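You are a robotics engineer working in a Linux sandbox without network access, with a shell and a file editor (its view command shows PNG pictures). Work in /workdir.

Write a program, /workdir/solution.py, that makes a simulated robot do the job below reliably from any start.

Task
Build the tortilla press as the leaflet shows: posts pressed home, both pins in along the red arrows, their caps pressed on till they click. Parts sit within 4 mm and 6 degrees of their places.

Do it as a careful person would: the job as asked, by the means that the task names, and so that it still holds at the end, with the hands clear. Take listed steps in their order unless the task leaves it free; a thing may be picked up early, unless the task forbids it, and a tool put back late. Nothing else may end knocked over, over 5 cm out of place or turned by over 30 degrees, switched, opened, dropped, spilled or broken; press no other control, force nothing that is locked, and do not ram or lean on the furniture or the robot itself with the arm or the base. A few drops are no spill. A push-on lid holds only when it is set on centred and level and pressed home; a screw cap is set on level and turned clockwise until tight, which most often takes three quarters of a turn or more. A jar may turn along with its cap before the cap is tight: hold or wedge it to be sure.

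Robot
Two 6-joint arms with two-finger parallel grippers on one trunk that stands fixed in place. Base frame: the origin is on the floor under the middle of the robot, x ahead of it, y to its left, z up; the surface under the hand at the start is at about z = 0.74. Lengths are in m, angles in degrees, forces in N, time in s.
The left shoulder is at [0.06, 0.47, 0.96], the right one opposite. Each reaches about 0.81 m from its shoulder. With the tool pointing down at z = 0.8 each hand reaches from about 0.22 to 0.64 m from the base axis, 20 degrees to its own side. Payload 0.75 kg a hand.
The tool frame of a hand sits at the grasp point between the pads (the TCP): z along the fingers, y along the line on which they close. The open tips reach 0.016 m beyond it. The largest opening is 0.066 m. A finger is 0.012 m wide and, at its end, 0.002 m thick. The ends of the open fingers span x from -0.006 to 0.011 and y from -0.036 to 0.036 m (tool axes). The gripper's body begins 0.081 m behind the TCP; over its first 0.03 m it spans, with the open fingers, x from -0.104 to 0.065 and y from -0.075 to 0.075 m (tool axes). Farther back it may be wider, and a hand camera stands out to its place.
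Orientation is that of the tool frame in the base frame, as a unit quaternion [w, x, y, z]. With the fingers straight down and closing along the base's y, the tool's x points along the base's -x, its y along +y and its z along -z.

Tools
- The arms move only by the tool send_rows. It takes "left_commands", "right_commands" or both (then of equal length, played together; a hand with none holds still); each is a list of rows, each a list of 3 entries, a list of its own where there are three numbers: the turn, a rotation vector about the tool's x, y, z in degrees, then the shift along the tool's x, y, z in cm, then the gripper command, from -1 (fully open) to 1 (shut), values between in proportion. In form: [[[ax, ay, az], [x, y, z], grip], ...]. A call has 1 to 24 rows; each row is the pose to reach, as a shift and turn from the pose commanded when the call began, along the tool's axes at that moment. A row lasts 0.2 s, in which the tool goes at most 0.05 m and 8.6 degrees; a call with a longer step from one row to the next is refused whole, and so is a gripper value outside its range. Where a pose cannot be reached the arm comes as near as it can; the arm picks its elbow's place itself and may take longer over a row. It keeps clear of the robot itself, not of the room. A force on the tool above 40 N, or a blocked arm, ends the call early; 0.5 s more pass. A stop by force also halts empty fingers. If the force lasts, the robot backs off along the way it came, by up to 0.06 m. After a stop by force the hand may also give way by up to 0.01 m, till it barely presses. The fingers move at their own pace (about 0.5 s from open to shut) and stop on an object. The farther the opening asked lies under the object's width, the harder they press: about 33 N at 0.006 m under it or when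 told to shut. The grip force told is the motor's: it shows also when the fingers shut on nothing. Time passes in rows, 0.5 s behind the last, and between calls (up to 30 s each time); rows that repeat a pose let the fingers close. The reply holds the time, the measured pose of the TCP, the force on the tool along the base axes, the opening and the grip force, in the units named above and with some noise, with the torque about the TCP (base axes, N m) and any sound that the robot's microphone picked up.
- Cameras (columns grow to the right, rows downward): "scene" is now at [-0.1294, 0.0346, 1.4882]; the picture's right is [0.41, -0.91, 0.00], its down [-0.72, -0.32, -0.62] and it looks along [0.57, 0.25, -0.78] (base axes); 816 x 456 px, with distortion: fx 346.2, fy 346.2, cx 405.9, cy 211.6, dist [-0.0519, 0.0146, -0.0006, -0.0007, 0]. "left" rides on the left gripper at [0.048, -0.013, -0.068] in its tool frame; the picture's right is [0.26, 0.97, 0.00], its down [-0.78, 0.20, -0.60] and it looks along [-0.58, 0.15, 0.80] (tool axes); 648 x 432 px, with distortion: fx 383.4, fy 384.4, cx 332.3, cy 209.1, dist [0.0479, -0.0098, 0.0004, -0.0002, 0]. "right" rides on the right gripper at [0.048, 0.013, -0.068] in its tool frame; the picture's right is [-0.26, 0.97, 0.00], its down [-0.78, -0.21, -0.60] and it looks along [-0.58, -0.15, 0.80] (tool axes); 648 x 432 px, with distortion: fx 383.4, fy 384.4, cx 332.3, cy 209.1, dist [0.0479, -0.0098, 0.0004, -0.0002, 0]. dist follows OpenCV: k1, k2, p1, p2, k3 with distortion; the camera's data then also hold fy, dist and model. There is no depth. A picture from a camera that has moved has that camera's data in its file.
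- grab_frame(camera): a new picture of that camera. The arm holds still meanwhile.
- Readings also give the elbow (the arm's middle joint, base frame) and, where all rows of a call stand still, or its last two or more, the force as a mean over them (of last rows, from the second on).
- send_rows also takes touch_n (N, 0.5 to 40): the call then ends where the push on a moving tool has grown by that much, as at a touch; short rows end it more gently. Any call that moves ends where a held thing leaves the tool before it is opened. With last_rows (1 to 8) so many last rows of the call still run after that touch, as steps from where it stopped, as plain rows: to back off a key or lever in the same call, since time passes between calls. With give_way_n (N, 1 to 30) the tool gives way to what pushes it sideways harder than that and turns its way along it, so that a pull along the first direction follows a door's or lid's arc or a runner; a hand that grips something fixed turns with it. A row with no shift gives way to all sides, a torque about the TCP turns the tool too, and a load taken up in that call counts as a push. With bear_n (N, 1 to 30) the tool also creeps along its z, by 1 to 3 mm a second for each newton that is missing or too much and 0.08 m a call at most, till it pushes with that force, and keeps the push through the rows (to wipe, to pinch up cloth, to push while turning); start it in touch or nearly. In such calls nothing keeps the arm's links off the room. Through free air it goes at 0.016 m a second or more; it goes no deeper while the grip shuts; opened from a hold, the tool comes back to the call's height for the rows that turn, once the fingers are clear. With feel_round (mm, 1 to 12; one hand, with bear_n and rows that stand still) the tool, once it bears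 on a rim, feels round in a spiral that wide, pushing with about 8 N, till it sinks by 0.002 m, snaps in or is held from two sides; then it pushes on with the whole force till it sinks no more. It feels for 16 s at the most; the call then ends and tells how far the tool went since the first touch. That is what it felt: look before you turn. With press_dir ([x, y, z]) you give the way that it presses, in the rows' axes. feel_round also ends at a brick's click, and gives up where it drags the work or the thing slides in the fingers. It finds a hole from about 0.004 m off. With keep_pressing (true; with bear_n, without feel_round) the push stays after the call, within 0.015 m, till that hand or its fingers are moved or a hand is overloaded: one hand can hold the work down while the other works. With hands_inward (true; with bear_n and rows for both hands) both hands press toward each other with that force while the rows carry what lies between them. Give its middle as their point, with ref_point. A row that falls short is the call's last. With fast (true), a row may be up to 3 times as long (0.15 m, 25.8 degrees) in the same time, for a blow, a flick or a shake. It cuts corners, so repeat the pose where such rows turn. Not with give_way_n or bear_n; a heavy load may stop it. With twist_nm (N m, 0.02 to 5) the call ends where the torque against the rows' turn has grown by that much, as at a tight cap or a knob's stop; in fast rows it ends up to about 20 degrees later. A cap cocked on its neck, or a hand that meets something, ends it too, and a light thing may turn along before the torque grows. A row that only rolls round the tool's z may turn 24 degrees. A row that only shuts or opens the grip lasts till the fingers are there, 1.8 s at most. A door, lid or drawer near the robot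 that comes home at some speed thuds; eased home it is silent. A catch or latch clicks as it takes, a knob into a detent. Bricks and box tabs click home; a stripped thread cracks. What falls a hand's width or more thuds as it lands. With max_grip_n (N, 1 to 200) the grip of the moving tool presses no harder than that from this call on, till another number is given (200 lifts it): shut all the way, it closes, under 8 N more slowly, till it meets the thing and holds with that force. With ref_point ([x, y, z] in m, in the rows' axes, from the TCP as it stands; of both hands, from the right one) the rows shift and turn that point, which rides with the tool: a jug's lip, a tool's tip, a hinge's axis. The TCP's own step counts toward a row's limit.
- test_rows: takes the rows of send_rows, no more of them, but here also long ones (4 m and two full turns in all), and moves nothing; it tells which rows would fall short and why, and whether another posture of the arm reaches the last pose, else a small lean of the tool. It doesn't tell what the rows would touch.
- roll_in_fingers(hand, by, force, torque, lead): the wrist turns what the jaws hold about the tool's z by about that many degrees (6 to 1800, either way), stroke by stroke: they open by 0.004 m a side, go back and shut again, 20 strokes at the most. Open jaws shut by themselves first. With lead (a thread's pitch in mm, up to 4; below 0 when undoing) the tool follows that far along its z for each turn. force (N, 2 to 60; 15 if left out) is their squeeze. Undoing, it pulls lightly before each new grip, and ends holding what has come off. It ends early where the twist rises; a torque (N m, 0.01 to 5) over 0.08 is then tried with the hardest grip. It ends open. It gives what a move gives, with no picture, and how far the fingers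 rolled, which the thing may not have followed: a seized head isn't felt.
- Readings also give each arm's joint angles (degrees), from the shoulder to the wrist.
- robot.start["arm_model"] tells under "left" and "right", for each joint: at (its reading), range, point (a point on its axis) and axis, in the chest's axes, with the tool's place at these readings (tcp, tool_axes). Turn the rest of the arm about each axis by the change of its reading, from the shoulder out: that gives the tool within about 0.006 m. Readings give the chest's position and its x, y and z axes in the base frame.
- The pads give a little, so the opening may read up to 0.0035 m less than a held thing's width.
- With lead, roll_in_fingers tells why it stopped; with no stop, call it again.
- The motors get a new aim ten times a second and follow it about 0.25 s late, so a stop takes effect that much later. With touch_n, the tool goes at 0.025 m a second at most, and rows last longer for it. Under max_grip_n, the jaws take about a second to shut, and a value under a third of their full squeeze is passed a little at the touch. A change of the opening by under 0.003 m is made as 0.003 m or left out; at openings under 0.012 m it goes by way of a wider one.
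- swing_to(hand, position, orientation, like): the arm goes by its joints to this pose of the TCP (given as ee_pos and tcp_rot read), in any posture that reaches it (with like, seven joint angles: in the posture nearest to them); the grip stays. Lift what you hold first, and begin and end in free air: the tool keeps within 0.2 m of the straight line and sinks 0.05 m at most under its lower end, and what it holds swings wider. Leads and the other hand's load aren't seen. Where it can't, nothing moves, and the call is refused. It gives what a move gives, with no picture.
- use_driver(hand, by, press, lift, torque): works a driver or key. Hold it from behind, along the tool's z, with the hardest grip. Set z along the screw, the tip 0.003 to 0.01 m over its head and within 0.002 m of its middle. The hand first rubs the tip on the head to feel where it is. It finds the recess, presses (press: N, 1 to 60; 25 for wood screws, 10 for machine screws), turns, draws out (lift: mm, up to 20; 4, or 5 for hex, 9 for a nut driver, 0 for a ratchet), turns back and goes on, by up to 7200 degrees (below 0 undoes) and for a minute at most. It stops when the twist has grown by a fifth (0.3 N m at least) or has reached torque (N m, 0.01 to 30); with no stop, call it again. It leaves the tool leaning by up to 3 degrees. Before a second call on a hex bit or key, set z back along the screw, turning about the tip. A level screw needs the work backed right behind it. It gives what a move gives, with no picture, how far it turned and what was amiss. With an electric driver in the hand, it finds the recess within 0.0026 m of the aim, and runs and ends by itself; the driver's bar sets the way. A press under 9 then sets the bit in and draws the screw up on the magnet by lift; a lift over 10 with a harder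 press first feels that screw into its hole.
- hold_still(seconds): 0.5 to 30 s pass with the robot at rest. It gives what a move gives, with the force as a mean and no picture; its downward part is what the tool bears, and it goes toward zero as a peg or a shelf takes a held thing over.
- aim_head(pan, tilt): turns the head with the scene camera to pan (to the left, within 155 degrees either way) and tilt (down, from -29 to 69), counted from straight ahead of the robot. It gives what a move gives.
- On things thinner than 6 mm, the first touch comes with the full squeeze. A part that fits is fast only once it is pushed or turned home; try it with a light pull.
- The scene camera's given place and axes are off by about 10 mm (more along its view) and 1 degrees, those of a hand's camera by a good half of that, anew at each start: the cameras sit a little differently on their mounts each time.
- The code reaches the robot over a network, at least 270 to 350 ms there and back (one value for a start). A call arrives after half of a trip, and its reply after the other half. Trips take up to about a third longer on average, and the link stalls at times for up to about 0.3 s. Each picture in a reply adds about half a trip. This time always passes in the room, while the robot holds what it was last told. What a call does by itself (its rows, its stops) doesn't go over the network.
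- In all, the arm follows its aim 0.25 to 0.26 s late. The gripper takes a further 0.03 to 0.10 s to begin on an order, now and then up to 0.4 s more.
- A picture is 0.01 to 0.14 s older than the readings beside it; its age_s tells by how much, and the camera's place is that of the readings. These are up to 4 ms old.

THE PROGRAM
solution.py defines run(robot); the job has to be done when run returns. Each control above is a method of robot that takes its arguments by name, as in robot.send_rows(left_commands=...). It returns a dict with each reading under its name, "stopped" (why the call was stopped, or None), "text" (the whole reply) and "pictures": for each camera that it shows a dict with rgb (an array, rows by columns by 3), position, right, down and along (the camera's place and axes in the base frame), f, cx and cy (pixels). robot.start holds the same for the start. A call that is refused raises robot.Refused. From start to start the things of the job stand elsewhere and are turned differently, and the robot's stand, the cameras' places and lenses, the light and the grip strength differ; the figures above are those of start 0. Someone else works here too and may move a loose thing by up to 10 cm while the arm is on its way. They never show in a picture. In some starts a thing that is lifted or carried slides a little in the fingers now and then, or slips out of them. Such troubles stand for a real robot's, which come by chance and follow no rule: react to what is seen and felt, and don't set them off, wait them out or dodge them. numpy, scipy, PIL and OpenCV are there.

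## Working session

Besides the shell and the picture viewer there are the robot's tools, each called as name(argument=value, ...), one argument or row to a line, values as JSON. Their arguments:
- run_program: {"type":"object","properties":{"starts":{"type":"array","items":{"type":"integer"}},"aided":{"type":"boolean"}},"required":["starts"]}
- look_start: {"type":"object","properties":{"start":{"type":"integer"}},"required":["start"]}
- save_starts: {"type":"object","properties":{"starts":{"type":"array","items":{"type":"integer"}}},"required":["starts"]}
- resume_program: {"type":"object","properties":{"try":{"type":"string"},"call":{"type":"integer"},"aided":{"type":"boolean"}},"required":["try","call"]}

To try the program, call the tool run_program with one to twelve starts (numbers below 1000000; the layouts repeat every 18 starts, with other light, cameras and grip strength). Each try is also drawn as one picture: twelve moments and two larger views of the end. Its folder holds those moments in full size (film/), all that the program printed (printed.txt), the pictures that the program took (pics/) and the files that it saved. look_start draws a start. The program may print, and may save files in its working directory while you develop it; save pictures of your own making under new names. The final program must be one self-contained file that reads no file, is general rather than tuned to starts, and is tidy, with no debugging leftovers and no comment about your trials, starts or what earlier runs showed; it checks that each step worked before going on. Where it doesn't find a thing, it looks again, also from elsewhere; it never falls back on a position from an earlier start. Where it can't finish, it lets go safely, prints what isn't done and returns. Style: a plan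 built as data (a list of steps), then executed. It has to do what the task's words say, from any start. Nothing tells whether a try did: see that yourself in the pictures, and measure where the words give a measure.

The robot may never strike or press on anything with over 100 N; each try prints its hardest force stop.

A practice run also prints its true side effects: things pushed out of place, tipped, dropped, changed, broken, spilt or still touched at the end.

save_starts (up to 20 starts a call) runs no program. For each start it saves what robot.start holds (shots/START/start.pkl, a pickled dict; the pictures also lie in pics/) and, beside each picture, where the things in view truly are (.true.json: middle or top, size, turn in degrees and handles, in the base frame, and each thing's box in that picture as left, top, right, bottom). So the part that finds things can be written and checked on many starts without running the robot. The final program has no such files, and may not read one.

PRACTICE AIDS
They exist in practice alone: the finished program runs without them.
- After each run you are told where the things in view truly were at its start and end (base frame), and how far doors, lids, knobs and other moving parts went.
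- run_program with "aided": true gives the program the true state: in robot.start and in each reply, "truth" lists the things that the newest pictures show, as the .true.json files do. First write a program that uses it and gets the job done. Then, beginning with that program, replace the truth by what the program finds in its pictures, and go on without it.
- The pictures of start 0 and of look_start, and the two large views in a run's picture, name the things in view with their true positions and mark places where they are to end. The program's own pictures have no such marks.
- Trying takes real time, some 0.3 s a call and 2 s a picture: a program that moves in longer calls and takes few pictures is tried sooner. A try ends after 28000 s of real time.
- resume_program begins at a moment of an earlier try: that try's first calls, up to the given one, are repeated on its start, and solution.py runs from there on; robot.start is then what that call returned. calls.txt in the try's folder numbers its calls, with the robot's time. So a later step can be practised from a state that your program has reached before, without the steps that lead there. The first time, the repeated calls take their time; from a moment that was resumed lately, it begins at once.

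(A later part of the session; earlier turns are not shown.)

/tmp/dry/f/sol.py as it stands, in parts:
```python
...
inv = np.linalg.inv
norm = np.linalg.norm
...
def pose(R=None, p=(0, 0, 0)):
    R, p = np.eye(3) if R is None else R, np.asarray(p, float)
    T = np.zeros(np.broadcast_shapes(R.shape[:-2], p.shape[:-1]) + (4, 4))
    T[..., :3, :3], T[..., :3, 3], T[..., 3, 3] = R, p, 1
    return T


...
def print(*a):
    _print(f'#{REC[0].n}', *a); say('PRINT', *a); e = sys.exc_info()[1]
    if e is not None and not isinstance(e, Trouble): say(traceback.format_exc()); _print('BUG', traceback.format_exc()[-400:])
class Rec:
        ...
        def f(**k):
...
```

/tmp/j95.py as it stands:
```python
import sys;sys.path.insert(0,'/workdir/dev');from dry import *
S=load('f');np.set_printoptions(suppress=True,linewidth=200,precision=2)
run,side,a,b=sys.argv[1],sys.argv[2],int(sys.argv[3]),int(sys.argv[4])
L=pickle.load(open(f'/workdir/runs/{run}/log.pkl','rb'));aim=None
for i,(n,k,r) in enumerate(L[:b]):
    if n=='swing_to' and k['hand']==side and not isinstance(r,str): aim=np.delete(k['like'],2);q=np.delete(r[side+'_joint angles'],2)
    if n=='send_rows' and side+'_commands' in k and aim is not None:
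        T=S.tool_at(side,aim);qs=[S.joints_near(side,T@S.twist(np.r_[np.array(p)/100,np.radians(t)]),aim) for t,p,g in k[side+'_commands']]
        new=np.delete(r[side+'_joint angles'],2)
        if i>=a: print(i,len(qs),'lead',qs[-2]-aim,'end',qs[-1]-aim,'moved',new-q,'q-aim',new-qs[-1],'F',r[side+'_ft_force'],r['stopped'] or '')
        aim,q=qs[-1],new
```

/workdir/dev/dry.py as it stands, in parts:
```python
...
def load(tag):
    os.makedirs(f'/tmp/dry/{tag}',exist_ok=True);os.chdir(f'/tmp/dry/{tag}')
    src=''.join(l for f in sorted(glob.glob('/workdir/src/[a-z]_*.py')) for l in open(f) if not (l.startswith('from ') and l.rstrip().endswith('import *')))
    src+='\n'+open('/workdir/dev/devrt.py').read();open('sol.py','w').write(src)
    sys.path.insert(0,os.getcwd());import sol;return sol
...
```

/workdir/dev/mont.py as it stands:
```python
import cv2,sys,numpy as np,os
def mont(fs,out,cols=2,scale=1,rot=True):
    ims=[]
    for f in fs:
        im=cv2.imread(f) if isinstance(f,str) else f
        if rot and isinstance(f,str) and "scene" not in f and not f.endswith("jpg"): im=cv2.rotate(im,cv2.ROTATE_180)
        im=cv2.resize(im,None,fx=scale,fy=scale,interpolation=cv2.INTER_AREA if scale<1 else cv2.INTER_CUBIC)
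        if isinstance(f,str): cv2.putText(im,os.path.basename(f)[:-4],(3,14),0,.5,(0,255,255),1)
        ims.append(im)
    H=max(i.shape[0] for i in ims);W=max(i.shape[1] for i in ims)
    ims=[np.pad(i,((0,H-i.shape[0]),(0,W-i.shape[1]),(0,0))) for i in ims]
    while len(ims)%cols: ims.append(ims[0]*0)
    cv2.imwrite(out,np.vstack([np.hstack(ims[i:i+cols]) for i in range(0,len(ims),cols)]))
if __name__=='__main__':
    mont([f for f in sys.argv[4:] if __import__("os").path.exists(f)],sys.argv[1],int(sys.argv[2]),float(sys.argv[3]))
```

```bash
cd /workdir && dev/lg 025_start126 129 160 'picks|route|unseen|scene' | head -50; python3 /tmp/j95.py 025_start126 right 129 152; cat runs/024_start126/pics/195_right.json; cat runs/024_start126/pics/208_right.json
```

```text
#129 > centre_base 9
#129 > offer (short post 2) short post[-29. 112. 34.] (left right)
#129 > bring (short post 2) short post[-29. 112. 34.] (left right)
#129 < placings left short post 2 0.3 n 28 
#129 < placings right short post 2 0.2 n 40 
#129 > pick_for (short post 2) {left right}
#129 > draw_in short post 2
#131 > confirm right short post 2
#132 right short post 2: True seen 114 sh 1.00 su 1 [-0.1 0. 1.2 -0.3 0. -0.] err [2.5 0. -0.2]
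#135 < settle 1.18 
#140 right short post 2: True seen 116 sh 0.99 su 4 [-0.3 20.8 10.1 -0. -0.1 -0.1] err [1.8 -0.5 -0.3]
#140 > pick_for (short post 2) {left right}
#140 > draw_in short post 2
#142 > confirm right short post 2
#143 right short post 2: True seen 111 sh 0.99 su 0 [-0.2 -0.1 0.3 -0. -0.1 -0.] err [2. -0.6 -0.3]
#145 < settle 1.26 
#150 right short post 2: True seen 129 sh 0.99 su 3 [-0.2 18.3 -9.4 -0.1 -0.2 -0.] err [1.4 0.3 -0.3]
#150 > pick_for (short post 2) {left right}
#150 > pick right short post 2 G[6. -0. 39. -156. -0. 90.] [534. -348. 750. 98. -46. 97.] [0. 58. 48. 23. 94. 48.]
#150 > close_on right short post 2 G[6. -0. 39. -156. -0. 90.] [0. 58. 48. 23. 94. 48.]
#152 > confirm right short post 2
#153 right short post 2: True seen 182 sh 0.96 su 1 [-0.6 1.5 -0.2 0.1 0. -0.1] err [0.6 -0.1 -0.3]
#154 > confirm right short post 2
#155 right short post 2: True seen 228 sh 0.90 su 1 [0.3 -0.3 0.3 0.1 -0.1 -0.1] err [0.9 -0.1 -0.3]
#158 < settle 1.46 
#159 < hold right p [559.1 -378.4 757.4] F [7.8, -0.6, -0.3] op 0.0353 off [-0.6 0. 1.6 0. 0.2 -0.] 
130 3 lead [0. 0. 0. 0. 0. 0.] end [0. 0. 0. 0. 0. 0.] moved [ 0.  -0.1  0.1  0.   0.1 -0.1] q-aim [ 0.31  0.93 -0.02 -0.16 -0.14  0.12] F [2.9, -0.7, 1.7] 
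133 3 lead [-0.  0. -0.  0.  0.  0.] end [-0.  0. -0.  0.  0.  0.] moved [ 0.1  0.  -0.1  0.7 -0.6 -0.3] q-aim [-0.17  0.45  0.61  0.57  0.01 -0.61] F [-4.3, -1.7, 2.0] 
134 8 lead [ 0.08  5.48 -1.27  2.13 -3.25 -2.44] end [-0.1   3.98 -0.87  2.01 -2.98 -2.26] moved [ 0.2  5.2 -0.8  1.7 -3.3 -2.1] q-aim [ 0.13  1.66  0.68  0.27 -0.31 -0.45] F [-0.5, -0.8, -1.8] 
135 4 lead [-0.1   1.41  0.37  0.29 -0.68 -0.31] end [ 0.   -0.11  0.37  0.29 -0.49 -0.31] moved [-0.1  0.1  0.2  0.2 -0.3 -0.3] q-aim [ 0.03  1.88  0.51  0.18 -0.12 -0.44] F [5.1, 2.9, -2.5] 
136 5 lead [-0.14  3.8  -0.36 -0.26  0.96  0.34] end [-0.02  2.27  0.11 -0.13  0.71  0.03] moved [ 0.   0.4 -0.4 -0.8  0.5  1.1] q-aim [ 0.05  0.01 -0.   -0.49 -0.33  0.63] F [-2.9, -2.2, 7.9] 
137 20 lead [-10.85 -17.78  36.28  58.99  -8.54 -67.45] end [-10.73 -16.56  35.96  58.91  -8.79 -67.32] moved [-10.4 -16.7  35.9  61.9  -8.5 -70.3] q-aim [ 0.38 -0.13 -0.06  2.5  -0.03 -2.34] F [-1.0, 1.2, 6.9] 
138 9 lead [  0.41  -9.37  -0.03 -18.22   2.44  19.37] end [  0.41  -8.16   0.39 -18.1    2.18  19.06] moved [  0.   -6.5   0.5 -20.3   2.4  20.9] q-aim [-0.04  1.53  0.05  0.3   0.18 -0.5 ] F [4.3, 0.8, -1.5] 
139 3 lead [ 0.  0.  0.  0.  0. -0.] end [ 0.  0.  0.  0.  0. -0.] moved [ 0.   0.   0.   0.1  0.  -0.1] q-aim [-0.04  1.53  0.05  0.4   0.18 -0.6 ] F [2.5, 0.7, -0.8] 
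141 3 lead [ 0.  0.  0.  0. -0. -0.] end [ 0.  0.  0.  0. -0. -0.] moved [ 0.  -0.1  0.1  0.   0.1  0. ] q-aim [-0.04  1.43  0.15  0.4   0.28 -0.6 ] F [2.5, 0.3, -2.3] 
144 3 lead [0. 0. 0. 0. 0. 0.] end [0. 0. 0. 0. 0. 0.] moved [-0.1  0.1 -0.5 -0.8  0.7  0.4] q-aim [ 0.09  0.45  0.55 -0.14  0.02 -0.13] F [-8.5, -1.0, 1.4] 
145 7 lead [-0.15  5.29 -0.53  3.13 -3.15 -3.98] end [-0.03  3.91 -0.11  3.06 -2.99 -3.85] moved [ 0.   5.3 -0.5  3.2 -3.1 -3.9] q-aim [ 0.12  1.84  0.15  0.   -0.1  -0.17] F [5.6, 0.7, -0.2] 
146 4 lead [-0.14  3.26  0.54  0.15 -0.36 -0.68] end [-0.01  1.9   0.54  0.09 -0.2  -0.56] moved [ 0.   0.3  0.   0.  -0.2  0.1] q-aim [ 0.13  0.24 -0.38 -0.09 -0.1   0.48] F [-5.0, -0.8, 8.4] 
147 20 lead [ -3.13 -18.49  38.47  29.56 -10.71 -36.16] end [ -3.   -17.5   38.22  29.5  -10.56 -36.04] moved [ -2.9 -17.9  38.2  30.2 -10.7 -36.3] q-aim [ 0.23 -0.16 -0.4   0.61 -0.24  0.22] F [5.1, 1.3, 8.8] 
148 8 lead [  0.27  -9.65  -1.03 -12.78   3.49  15.51] end [  0.27  -8.67  -0.68 -12.66   3.23  15.19] moved [  0.   -7.2   0.1 -13.    3.4  14.8] q-aim [-0.04  1.31  0.39  0.27 -0.07 -0.17] F [0.2, -0.1, -0.7] 
149 3 lead [ 0.  0. -0. -0.  0.  0.] end [ 0.  0. -0. -0.  0.  0.] moved [ 0.   0.   0.  -0.2  0.   0.1] q-aim [-0.04  1.31  0.39  0.07 -0.07 -0.07] F [-0.5, -0.4, -1.0] 
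151 3 lead [ 0.  0.  0. -0.  0.  0.] end [ 0.  0.  0. -0.  0.  0.] moved [ 0.   0.   0.  -0.3  0.   0.2] q-aim [-0.04  1.31  0.39 -0.23 -0.07  0.13] F [0.1, 0.0, -0.8] 
{"position": [0.7073, -0.2278, 0.906], "right": [0.3585, -0.9221, -0.1451], "down": [-0.9314, -0.3431, -0.1213], "along": [0.062, 0.1786, -0.9819], "f": 383.4, "cx": 332.3, "cy": 209.1, "fy": 384.4, "dist": [0.0479, -0.0098, 0.0004, -0.0002, 0], "model": "radial", "age_s": 0.028}{"position": [0.7019, -0.209, 0.9062], "right": [0.3581, -0.9221, -0.1467], "down": [-0.9316, -0.3424, -0.1218], "along": [0.0621, 0.1803, -0.9816], "f": 383.4, "cx": 332.3, "cy": 209.1, "fy": 384.4, "dist": [0.0479, -0.0098, 0.0004, -0.0002, 0], "model": "radial", "age_s": 0.032}
```

```bash
cd /workdir && cat > /tmp/dr.py <<'E'
import json,sys,numpy as np,re
np.set_printoptions(suppress=True,precision=3)
def tool(f):
    d=json.load(open(f));s=-1 if 'right' in f else 1
    C=np.array([d['right'],d['down'],d['along']]).T
    M=np.array([[s*.26,.97,0],[-.78,s*.205,-.6],[-.58,s*.15,.8]]).T
    R=C@np.linalg.inv(M);return np.array(d['position'])-R@np.array([.048,-s*.013,-.068]),R
def show(run,a,b,tag):
    (p,R),(q,Q)=[tool(f'runs/{run}/pics/{n:03d}_right.json') for n in (a,b)]
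    z=R[:,2];print(run,a,tag,'hover',p,'tilt %.0f az %.0f'%(np.degrees(np.arccos(-z[2])),np.degrees(np.arctan2(z[1],z[0]))),'x',R[:,0],'y',R[:,1],'way',(q-p), 'end tilt %.0f'%np.degrees(np.arccos(-Q[2,2])))
for a,b,t in ((195,203,'FAIL'),(208,216,'FAIL')): show('024_start126',a,b,t)
for a,b,t in ((130,139,'FAIL'),(150,160,'FAIL'),(166,174,'ok'),(177,185,'ok')): show('024_start108',a,b,t)
import glob
for run in ('025_start126','025_start108','020_start90'):
    fs=sorted(glob.glob(f'runs/{run}/pics/*_right.json'))
    ns=[int(f.split('/')[-1][:3]) for f in fs]
    for a,b in zip(ns,ns[1:]):
        p,_=tool(f'runs/{run}/pics/{a:03d}_right.json')
        if p[0]>.6 and b-a>6 and p[2]<.84: show(run,a,b,'ok')
E
python3 /tmp/dr.py; P=runs/024_start108/pics; python3 dev/mont.py /tmp/m.png 3 .8 $P/130_right.png $P/139_right.png $P/144_right.png $P/150_right.png $P/160_right.png $P/166_right.png $P/174_right.png $P/177_right.png $P/185_right.png
```

```text
024_start126 195 FAIL hover [ 0.713 -0.212  0.823] tilt 44 az 30 x [0.59  0.393 0.696] y [ 0.528 -0.845  0.037] way [-0.102 -0.097 -0.024] end tilt 41
024_start126 208 FAIL hover [ 0.708 -0.193  0.824] tilt 44 az 30 x [0.591 0.392 0.697] y [ 0.527 -0.846  0.036] way [-0.072 -0.119 -0.025] end tilt 41
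024_start108 130 FAIL hover [ 0.712 -0.213  0.825] tilt 44 az 30 x [0.591 0.389 0.698] y [ 0.523 -0.849  0.038] way [-0.102 -0.097 -0.024] end tilt 41
024_start108 150 FAIL hover [ 0.716 -0.217  0.841] tilt 44 az 30 x [0.592 0.388 0.698] y [ 0.521 -0.85   0.038] way [-0.101 -0.097 -0.025] end tilt 41
024_start108 166 ok hover [ 0.709 -0.2    0.825] tilt 45 az 29 x [0.59  0.387 0.7  ] y [ 0.521 -0.85   0.039] way [-0.066 -0.115 -0.003] end tilt 44
024_start108 177 ok hover [ 0.659 -0.334  0.823] tilt 35 az 44 x [0.548 0.601 0.571] y [ 0.726 -0.683  0.031] way [-0.129 -0.036 -0.004] end tilt 34
025_start126 50 ok hover [ 0.651 -0.157  0.823] tilt 44 az 60 x [0.319 0.643 0.687] y [ 0.881 -0.465  0.034] way [-0.095 -0.094 -0.004] end tilt 43
025_start126 159 ok hover [ 0.706 -0.192  0.825] tilt 44 az 30 x [0.594 0.388 0.696] y [ 0.524 -0.848  0.033] way [-0.066 -0.113 -0.002] end tilt 44
025_start126 172 ok hover [ 0.659 -0.325  0.822] tilt 35 az 45 x [0.544 0.606 0.57 ] y [ 0.731 -0.678  0.032] way [-0.129 -0.035 -0.002] end tilt 34
025_start108 65 ok hover [ 0.648 -0.159  0.825] tilt 35 az 44 x [0.545 0.605 0.57 ] y [ 0.727 -0.682  0.038] way [-0.066 -0.112 -0.004] end tilt 34
025_start108 130 ok hover [ 0.706 -0.194  0.826] tilt 44 az 30 x [0.597 0.388 0.694] y [ 0.52  -0.851  0.036] way [-0.065 -0.114 -0.003] end tilt 43
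025_start108 142 ok hover [ 0.657 -0.327  0.821] tilt 44 az 45 x [0.476 0.536 0.688] y [ 0.73  -0.679  0.031] way [-0.128 -0.034 -0.002] end tilt 43
```

View /tmp/m.png

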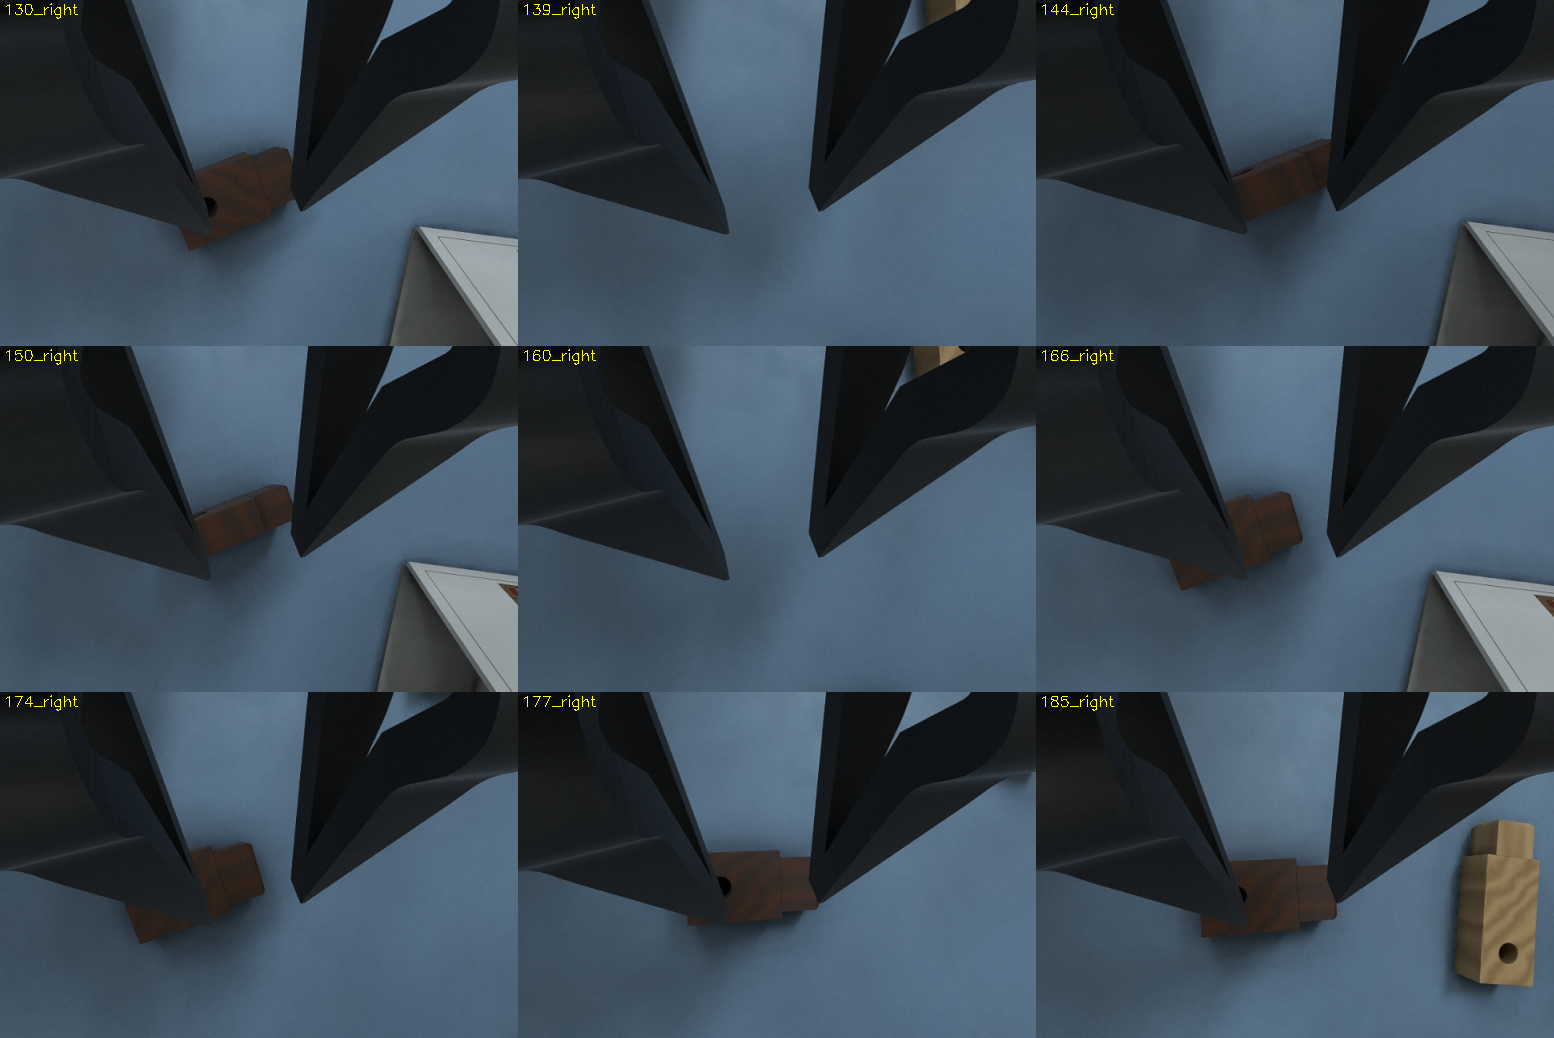

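```bash
cd /workdir && dev/lg 025_start95 195 300 'picks|route|unseen|scene|True seen|> confirm|take_view' | head -90; cat dev/enters.py; python3 dev/enters.py 025 020
```

```text
#197 < placings left tall post 1 0.2 n 1 
#200 < inspect out 57.6 aside 0.5 deg 0.9 [0.4 0.7 57.6 -0.9 0.1 0.] 
#203 > enter left tall post 1 tall post[-29. -112. 34.] (right left)
#203 > line_up left tall post 1 tall post[-29. -112. 34.] 0.0235 (right left) [0. 0. 0.]
#205 < inspect out 30.3 aside 2.0 deg 0.4 [1.6 1. 30.3 -0. -0.4 0.] 
#207 < settle 0.37 
#209 < inspect out 24.2 aside 1.5 deg 0.2 [1.2 0.9 24.2 0.1 -0.1 -0.1] 
#212 < settle 0.21 
#213 < advance (0.011 0.5) met 3.6 out 19.5 aside 4.2 deg 1.0 [3.8 0.7 19.5 0.2 -1. 0.1] left p [265.2 73.9 849.7] F [-1.2, 1.6, 3.6] op 0.0313 
#215 < inspect out 20.6 aside 2.7 deg 1.2 [2.7 1.4 20.6 0.1 1.2 0.2] 
#217 > line_up left tall post 1 tall post[-29. -112. 34.] 0.0235 (right left) [0. 0. 0.]
#219 < inspect out 25.3 aside 2.8 deg 1.2 [2.6 1.7 25.3 0.1 1.1 0.1] 
#225 < settle 0.51 
#227 < inspect out 25.0 aside 1.2 deg 0.2 [1.2 0.6 25. 0. 0.1 -0.2] 
#230 < settle 0.48 
#231 < advance (0.011 0.5) met 7.4 out 19.2 aside 5.2 deg 1.2 [4.1 2.6 19.2 0.4 -1. 0.4] left p [266.6 73.2 848.7] F [-1.8, 1.5, 7.4] op 0.0313 
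#233 < inspect out 20.7 aside 3.8 deg 1.9 [2.7 3.1 20.7 0.3 1.8 0.5] 
#234 > line_up left tall post 1 tall post[-29. -112. 34.] 0.0235 (right left) [0.002 0. 0.]
#236 < inspect out 25.3 aside 4.8 deg 1.8 [3.4 3.9 25.3 -0.1 1.7 0.8] 
#242 < settle 0.84 
#244 < inspect out 23.6 aside 2.7 deg 0.2 [2.6 0.5 23.6 -0.2 -0. 0.1] 
#245 < settle 0.22 
#246 < advance (0.011 0.5) met 7.3 out 19.6 aside 6.8 deg 1.3 [5.9 2.3 19.6 0.4 -1.2 0.3] left p [266.1 71.7 848.4] F [-0.4, 1.8, 7.3] op 0.0313 
#248 < inspect out 20.7 aside 4.8 deg 1.8 [4.5 2.8 20.7 0.2 1.7 0.5] 
#250 > line_up left tall post 1 tall post[-29. -112. 34.] 0.0235 (right left) [-0.002 0. 0.]
#252 < inspect out 24.9 aside 6.2 deg 1.9 [5.4 4. 24.9 0.1 1.8 0.5] 
#256 < settle 0.18 
#258 < inspect out 24.5 aside 0.7 deg 0.2 [0.2 0.7 24.5 0. -0.1 0.2] 
#259 < settle 0.40 
#260 < advance (0.011 0.5) met 8.0 out 17.5 aside 1.7 deg 0.8 [1.4 0.1 17.5 -0. -0.8 0.] left p [265. 76.3 845.5] F [-3.5, 4.1, 8.0] op 0.0313 
#262 < inspect out 18.8 aside 1.0 deg 1.0 [0.8 0.9 18.8 0. 1. 0.1] 
#263 > line_up left tall post 1 tall post[-29. -112. 34.] 0.0235 (right left) [0. 0.002 0.]
#265 < inspect out 22.3 aside 1.2 deg 1.2 [0.4 1.3 22.3 -0.3 1. 0.5] 
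#267 < settle 0.59 
#268 < advance (0.011 0.5) met 6.7 out 19.3 aside 4.4 deg 1.1 [3.3 2.3 19.3 -0.1 -1.1 0.1] left p [267. 74.1 846.8] F [-0.6, 2.0, 6.7] op 0.0313 
#270 < inspect out 20.5 aside 3.6 deg 1.4 [2.3 3.1 20.5 0. 1.4 0.2] 
#272 > line_up left tall post 1 tall post[-29. -112. 34.] 0.0235 (right left) [0. -0.002 0.]
#274 < inspect out 23.5 aside 2.6 deg 1.6 [2.2 2.1 23.5 -0.5 1.5 0.2] 
#280 < settle 0.36 
#282 < inspect out 25.1 aside 1.5 deg 0.3 [1.4 -0.3 25.1 0.2 -0.2 0.1] 
#286 < settle 0.52 
#287 < advance (0.011 0.5) met 6.5 out 17.8 aside 2.3 deg 0.9 [2. -0.2 17.8 0.1 -0.9 0.3] left p [264.9 75.9 844.6] F [-1.0, 2.6, 6.5] op 0.0311 
#289 < inspect out 19.1 aside 1.0 deg 1.7 [1.2 0.7 19. 0.3 1.6 0.2] 
#290 PRINT first tall post: the tall post does not go in
#290 > recover
#291 > begin tall post[-29. -112. 34.]
#291 > take_stock
#293 > centre_base 2.25
#293 > offer (tall post 1 tall post 2) tall post[-29. -112. 34.] (left right)
#293 > bring (tall post 1 tall post 2) tall post[-29. -112. 34.] (left right)
#293 < placings left tall post 1 0.2 n 54 
#293 < placings right tall post 1 0.2 n 40 
#293 < placings left tall post 1 0.4 n 1 
#295 < inspect out 54.9 aside 1.8 deg 0.6 [1.7 0.9 54.9 -0.4 0.5 0.1] 
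#297 > enter left tall post 1 tall post[-29. -112. 34.] (right left)
#297 > line_up left tall post 1 tall post[-29. -112. 34.] 0.0235 (right left) [0. 0. 0.]
#299 < inspect out 29.9 aside 2.9 deg 0.4 [1.6 2.3 29.9 0.2 -0.2 0.1] 
# attempts needed per enter
import sys,glob,re,collections
for batch in sys.argv[1:]:
    res=collections.defaultdict(list)
    for f in sorted(glob.glob(f'/workdir/runs/{batch}_*/log.txt')):
        cur=None
        for l in open(f):
            m=re.match(r'#(\d+)( +)(.*)',l)
            if not m: continue
            depth=len(m.group(1))+len(m.group(2));t=m.group(3)
            if cur and depth<=cur[1]:
                if cur[2]: res[cur[0]].append((cur[2],f.split('start')[1].split('/')[0],cur[3]))
                cur=None
            if t.startswith('> enter'): cur=[next(k for k in('post','plate','lever','pin','cap') if k in t),depth,0,m.group(1)]
            elif cur and t.startswith('> line_up'): cur[2]+=1
    for k,v in res.items(): print(batch,k,len(v),dict(sorted(collections.Counter(x[0] for x in v).items())),[f'{s}#{c}:{n}' for n,s,c in v if n>1])
025 post 25 {1: 16, 2: 2, 3: 1, 4: 5, 6: 1} ['101#89:4', '108#237:4', '111#102:3', '119#89:4', '119#185:2', '126#166:4', '95#92:2', '95#203:6', '95#297:4']
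025 plate 6 {1: 2, 2: 4} ['101#324:2', '108#324:2', '119#341:2', '95#440:2']
025 pin 12 {1: 12} []
025 cap 12 {1: 11, 2: 1} ['126#464:2']
025 lever 6 {1: 4, 2: 1, 6: 1} ['101#524:6', '95#613:2']
020 post 48 {1: 29, 2: 10, 3: 5, 4: 4} ['77#137:2', '77#237:4', '79#76:2', '79#151:2', '79#212:2', '81#207:2', '82#102:2', '82#307:2', '83#138:4', '83#215:3', '88#92:3', '88#178:3', '89#129:3', '89#277:4', '90#84:2', '92#136:3', '93#160:2', '96#145:2', '96#196:4']
020 plate 12 {1: 9, 2: 2, 4: 1} ['79#320:4', '89#429:2', '92#317:2']
020 pin 24 {1: 24} []
020 cap 24 {1: 24} []
020 lever 12 {1: 10, 2: 1, 4: 1} ['77#543:2', '82#570:4']
```

```bash
cd /workdir && cat > /tmp/bk.py <<'E'
import sys;sys.path.insert(0,'/workdir/dev');from dry import *
S=load('f');np.set_printoptions(suppress=True,linewidth=200,precision=2)
run,side,a,b,what=sys.argv[1],sys.argv[2],int(sys.argv[3]),int(sys.argv[4]),sys.argv[5]
L=pickle.load(open(f'/workdir/runs/{run}/log.pkl','rb'));last=None;P0=None
for i,(n,k,r) in enumerate(L[:b]):
    if isinstance(r,str): continue
    if side+'_ee_pos' in r: last=r
    if i>=a and n=='grab_frame' and k['camera']==side:
        T=S.pose(S.Rotation.from_quat(np.roll(last[side+'_tcp_rot'],-1)).as_matrix(),last[side+'_ee_pos'])
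        x=min([x for x in r['truth'] if what in x['name']],key=lambda x:np.linalg.norm(x['centre']-T[:3,3]))
        ba=[x for x in r['truth'] if 'base' in x['name']]
        c=np.array(x['centre'])
        if P0 is None: P0=np.linalg.inv(T)@np.r_[c,1];print(x)
        print(i,'true',c*1e3,x['yaw'],'true-read',(c-(T@P0)[:3])*1e3,'q',np.delete(last[side+'_joint angles'],2),'base',[(np.array(y['centre'])*1e3,y['yaw']) for y in ba][0],'F',last[side+'_ft_force'])
E
python3 /tmp/bk.py 025_start95 left 203 292 'tall post'; python3 /tmp/j95.py 025_start95 left 203 248
```

```text
{'name': 'tall post', 'centre': [0.258, 0.07, 0.829], 'size': [0.02, 0.032, 0.09], 'yaw': -99.0, 'tilt': 1, 'foot_top_z': [0.784, 0.874]}
205 true [258.  70. 829.] -99.0 true-read [ 0. -0.  0.] q [ 46.9  16.9 122.8  80.3  36.7  61.7] base (array([364.,  26., 757.]), -99.0) F [0.1, -0.2, 0.9]
209 true [258.  70. 823.] -99.0 true-read [ 0.16  0.15 -0.24] q [ 47.1  17.8 122.8  81.1  36.4  60.4] base (array([364.,  26., 757.]), -99.0) F [0.2, 0.0, 0.0]
215 true [258.  68. 819.] -99.0 true-read [-0.55  1.7  -0.61] q [ 47.1  18.8 123.1  84.9  36.4  56.7] base (array([364.,  26., 757.]), -99.0) F [-1.2, 1.6, 3.6]
219 true [258.  68. 824.] -99.0 true-read [-0.62  1.22  0.03] q [ 47.1  18.  122.9  83.4  36.5  58.5] base (array([364.,  26., 757.]), -99.0) F [-0.9, 0.8, 0.7]
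227 true [258.  70. 824.] -99.0 true-read [-0.07  1.77 -0.28] q [ 46.5  18.1 123.7  85.5  37.5  55.8] base (array([364.,  26., 757.]), -99.0) F [0.7, -0.8, -0.4]
233 true [260.  67. 819.] -98.0 true-read [-1.07  3.3  -0.59] q [ 46.5  19.4 123.9  90.4  37.5  51. ] base (array([364.,  26., 757.]), -99.0) F [-1.8, 1.5, 7.4]
236 true [260.  66. 824.] -98.0 true-read [-1.58  2.96 -0.11] q [ 46.5  18.8 123.6  89.2  37.6  52.9] base (array([364.,  26., 757.]), -99.0) F [2.5, -0.6, 0.3]
244 true [257.  69. 822.] -99.0 true-read [-1.79  4.28 -1.28] q [ 45.8  19.2 124.9  92.6  39.5  48.3] base (array([364.,  26., 757.]), -99.0) F [1.5, -0.2, -0.6]
248 true [259.  66. 819.] -98.0 true-read [-2.39  5.99 -1.41] q [ 45.9  20.4 124.9  96.4  39.9  44.3] base (array([364.,  26., 757.]), -99.0) F [-0.4, 1.8, 7.3]
252 true [260.  64. 824.] -98.0 true-read [-2.18  4.9  -0.31] q [ 45.9  19.9 124.5  95.3  39.8  45.8] base (array([364.,  26., 757.]), -99.0) F [0.2, 0.1, -0.2]
258 true [258.  71. 823.] -99.0 true-read [-2.55  5.84 -2.11] q [ 44.6  19.9 126.4  98.2  42.3  41.4] base (array([364.,  26., 757.]), -99.0) F [-0.1, 0.2, 0.6]
262 true [258.  70. 818.] -99.0 true-read [-3.07  7.14 -1.1 ] q [ 44.5  21.4 126.4 100.7  43.3  38.4] base (array([364.,  26., 757.]), -99.0) F [-3.5, 4.1, 8.0]
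265 true [259.  70. 821.] -98.0 true-read [-2.29  6.49 -1.68] q [ 44.5  20.7 126.3  99.7  42.9  40.2] base (array([364.,  26., 757.]), -99.0) F [-0.5, 0.8, 0.0]
270 true [260.  68. 819.] -99.0 true-read [-3.32  8.52 -2.28] q [ 43.9  22.3 126.3 102.9  45.3  36. ] base (array([364.,  26., 757.]), -99.0) F [-0.6, 2.0, 6.7]
274 true [259.  68. 822.] -99.0 true-read [-3.15  7.84 -2.13] q [ 44.   21.7 126.1 101.4  45.   38.1] base (array([364.,  26., 757.]), -99.0) F [-1.3, 0.9, -0.3]
282 true [257.  70. 824.] -99.0 true-read [-3.47  8.33 -2.24] q [ 43.6  21.6 127.5 104.3  46.7  34.3] base (array([364.,  26., 757.]), -99.0) F [-0.6, -0.1, 0.0]
289 true [258.  69. 818.] -99.0 true-read [-3.92  9.   -2.11] q [ 43.5  23.3 127.4 106.6  47.8  31.6] base (array([364.,  26., 757.]), -99.0) F [-1.0, 2.6, 6.5]
206 4 lead [ 0.15  1.75  0.37  1.25 -0.62 -1.82] end [ 0.15  0.8   0.1   1.14 -0.39 -1.59] moved [ 0.   0.9  0.   0.9 -0.3 -1.3] q-aim [-0.04  1.18  0.08 -0.4   0.02  0.1 ] F [0.5, -0.7, 0.3] 
207 4 lead [ 0.07  0.02 -0.07 -0.21  0.1   0.1 ] end [-0.04  0.02 -0.07 -0.21  0.1   0.1 ] moved [ 0.1  0.   0.  -0.1  0.   0. ] q-aim [ 0.1   1.15  0.15 -0.29 -0.08 -0.  ] F [0.2, 0.0, 0.0] 
210 4 lead [-0.13 -0.02  0.19 -0.42  0.23  0.67] end [ 0.02 -0.02 -0.09 -0.29  0.05  0.41] moved [-0.2 -0.1  0.  -0.2  0.1  0.5] q-aim [-0.11  1.08  0.24 -0.2  -0.03  0.09] F [-1.6, 0.0, -0.2] 
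211 4 lead [ 0.09 -0.02  0.08  0.26  0.06 -0.43] end [-0.02 -0.02  0.08  0.11  0.06 -0.18] moved [ 0.1  0.   0.   1.   0.  -1. ] q-aim [ 0.01  1.09  0.16  0.69 -0.09 -0.73] F [1.8, -1.9, -0.3] 
212 4 lead [-0.03 -0.01  0.38  0.32 -0.01 -0.2 ] end [-0.03 -0.01  0.11  0.45 -0.01 -0.45] moved [ 0.   0.   0.1 -0.6  0.   0.4] q-aim [ 0.04  1.1   0.15 -0.37 -0.08  0.11] F [0.8, -1.3, 0.2] 
213 6 lead [ 0.2   2.92  0.58  3.16 -0.77 -3.95] end [ 0.09  1.98  0.32  3.12 -0.52 -3.81] moved [ 0.1  1.1  0.2  3.6 -0.1 -3.6] q-aim [0.05 0.22 0.04 0.11 0.34 0.32] F [-1.2, 1.6, 3.6] 
216 4 lead [ 0.11 -2.76 -0.78 -1.3   0.74  2.5 ] end [ 0.11 -1.89 -0.48 -1.2   0.57  2.28] moved [ 0.  -0.8 -0.1 -1.5  0.1  1.8] q-aim [-0.06  1.31  0.42 -0.19 -0.12 -0.16] F [-2.2, 2.3, -0.1] 
220 4 lead [-0.86  1.33  1.37  2.99  1.2  -3.86] end [-0.74  0.4   1.1   2.95  1.02 -3.71] moved [-0.7  0.   0.8  2.7  1.1 -3.4] q-aim [-0.03  0.91  0.12 -0.44 -0.05  0.15] F [0.4, -0.5, -0.1] 
221 4 lead [ 0.14  0.87 -0.09 -0.43  0.03  0.61] end [ 0.02 -0.1  -0.09 -0.33  0.03  0.39] moved [ 0.   0.1  0.  -0.5  0.   0.7] q-aim [-0.05  1.11  0.21 -0.61 -0.08  0.46] F [-0.8, 0.1, -0.2] 
222 4 lead [ 0.13  0.03 -0.01 -0.07  0.02 -0.06] end [ 0.01  0.03 -0.01 -0.15  0.02  0.11] moved [ 0.1  0.  -0.1  0.1 -0.1  0. ] q-aim [ 0.04  1.08  0.11 -0.36 -0.21  0.35] F [0.0, -0.5, 0.1] 
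223 4 lead [ 0.08 -0.06  0.01  0.11 -0.41 -0.21] end [ 0.08 -0.06  0.01  0.01 -0.17  0.01] moved [ 0.   0.   0.  -0.1  0.   0. ] q-aim [-0.04  1.14  0.11 -0.47 -0.04  0.34] F [0.1, 0.5, -0.3] 
224 4 lead [-0.01 -0.01 -0.01  0.11 -0.26 -0.25] end [-0.01 -0.01 -0.01 -0.03 -0.    0.02] moved [0. 0. 0. 0. 0. 0.] q-aim [-0.03  1.15  0.12 -0.43 -0.04  0.32] F [0.9, -1.9, 0.4] 
225 4 lead [-0.03 -0.   -0.02  0.16 -0.27 -0.3 ] end [-0.03 -0.   -0.02 -0.01  0.    0.01] moved [ 0.   0.   0.  -0.1  0.   0. ] q-aim [-0.01  1.15  0.14 -0.52 -0.04  0.31] F [0.7, -0.8, -0.4] 
228 4 lead [ 0.06  1.05  0.1  -0.37 -0.    0.59] end [ 0.06  0.09 -0.18 -0.33 -0.    0.44] moved [ 0.   0.2  0.  -0.4  0.1  0.4] q-aim [-0.06  1.25  0.32 -0.6   0.06  0.26] F [-2.8, 1.7, 0.2] 
229 4 lead [-0.12  0.11 -0.28  0.35  0.1  -0.59] end [-0.12  0.11  0.02  0.14  0.1  -0.26] moved [-0.1  0.  -0.3  0.5  0.  -0.8] q-aim [-0.04  1.14  0.   -0.24 -0.04 -0.28] F [1.3, -1.8, 0.0] 
230 4 lead [-0.05 -0.03  0.22 -0.06  0.06  0.26] end [-0.05 -0.03 -0.05 -0.06  0.06  0.14] moved [ 0.   0.   0.1 -0.4  0.   0.8] q-aim [ 0.01  1.18  0.16 -0.58 -0.1   0.38] F [-1.4, -0.3, -0.7] 
231 6 lead [ 0.05  2.97  0.89  4.35 -0.57 -5.21] end [ 0.05  2.03  0.62  4.16 -0.29 -4.93] moved [ 0.1  1.1  0.4  5.2 -0.1 -5.2] q-aim [ 0.06  0.25 -0.06  0.46  0.1   0.11] F [-1.8, 1.5, 7.4] 
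234 4 lead [ 0.14 -2.71 -0.78 -0.6   0.21  1.92] end [ 0.14 -1.84 -0.5  -0.64  0.21  1.85] moved [ 0.  -0.6 -0.3 -1.2  0.1  1.9] q-aim [-0.08  1.49  0.14 -0.1  -0.02  0.17] F [2.5, -0.6, 0.3] 
237 4 lead [-0.88  1.63  1.57  4.06  2.07 -5.18] end [-0.77  0.69  1.31  3.87  1.9  -4.9 ] moved [-0.6  0.5  1.2  3.8  1.9 -5.1] q-aim [ 0.09  1.3   0.03 -0.18 -0.02 -0.03] F [-0.3, -1.4, 0.5] 
238 4 lead [-0.17  0.13 -0.11  0.    0.07  0.11] end [-0.05  0.13 -0.11 -0.04  0.07  0.04] moved [-0.1  0.   0.   0.1  0.   0. ] q-aim [ 0.03  1.17  0.14 -0.04 -0.09 -0.07] F [0.9, -1.2, -0.1] 
239 4 lead [-0.   -0.02  0.34 -0.01  0.01  0.11] end [-0.   -0.02  0.06 -0.01  0.01  0.  ] moved [ 0.   0.   0.1 -0.5  0.   0.5] q-aim [ 0.03  1.19  0.18 -0.53 -0.1   0.43] F [0.1, 0.8, 0.1] 
240 4 lead [ 0.03  0.    0.07  0.15  0.   -0.32] end [ 0.03  0.    0.07 -0.01  0.   -0.07] moved [0. 0. 0. 0. 0. 0.] q-aim [ 0.    1.18  0.12 -0.52 -0.1   0.49] F [-0.7, 0.6, 0.4] 
241 4 lead [-0.    0.   -0.03  0.17  0.   -0.3 ] end [-0.    0.   -0.03 -0.02  0.    0.01] moved [ 0.  -0.1  0.   0.   0.   0. ] q-aim [ 0.    1.08  0.14 -0.5  -0.11  0.49] F [0.4, 0.4, 0.5] 
242 4 lead [ 0.01 -0.03 -0.01  0.21 -0.02 -0.35] end [ 0.01 -0.03 -0.01 -0.01 -0.02  0.01] moved [0. 0. 0. 0. 0. 0.] q-aim [-0.    1.11  0.15 -0.49 -0.09  0.48] F [1.5, -0.2, -0.6] 
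245 4 lead [-0.13  0.02  0.11 -0.27 -0.07  0.41] end [-0.01  0.02 -0.16 -0.3  -0.07  0.36] moved [ 0.   0.   0.   0.1  0.  -0.3] q-aim [ 0.    1.09  0.31 -0.09 -0.02 -0.18] F [-1.0, 0.5, -1.3] 
246 6 lead [ 0.04  2.92  0.61  3.5   0.04 -4.47] end [ 0.04  2.01  0.36  3.27  0.04 -4.08] moved [ 0.1  1.2  0.   3.7  0.4 -3.7] q-aim [ 0.07  0.29 -0.05  0.34  0.34  0.2 ] F [-0.4, 1.8, 7.3] 
```

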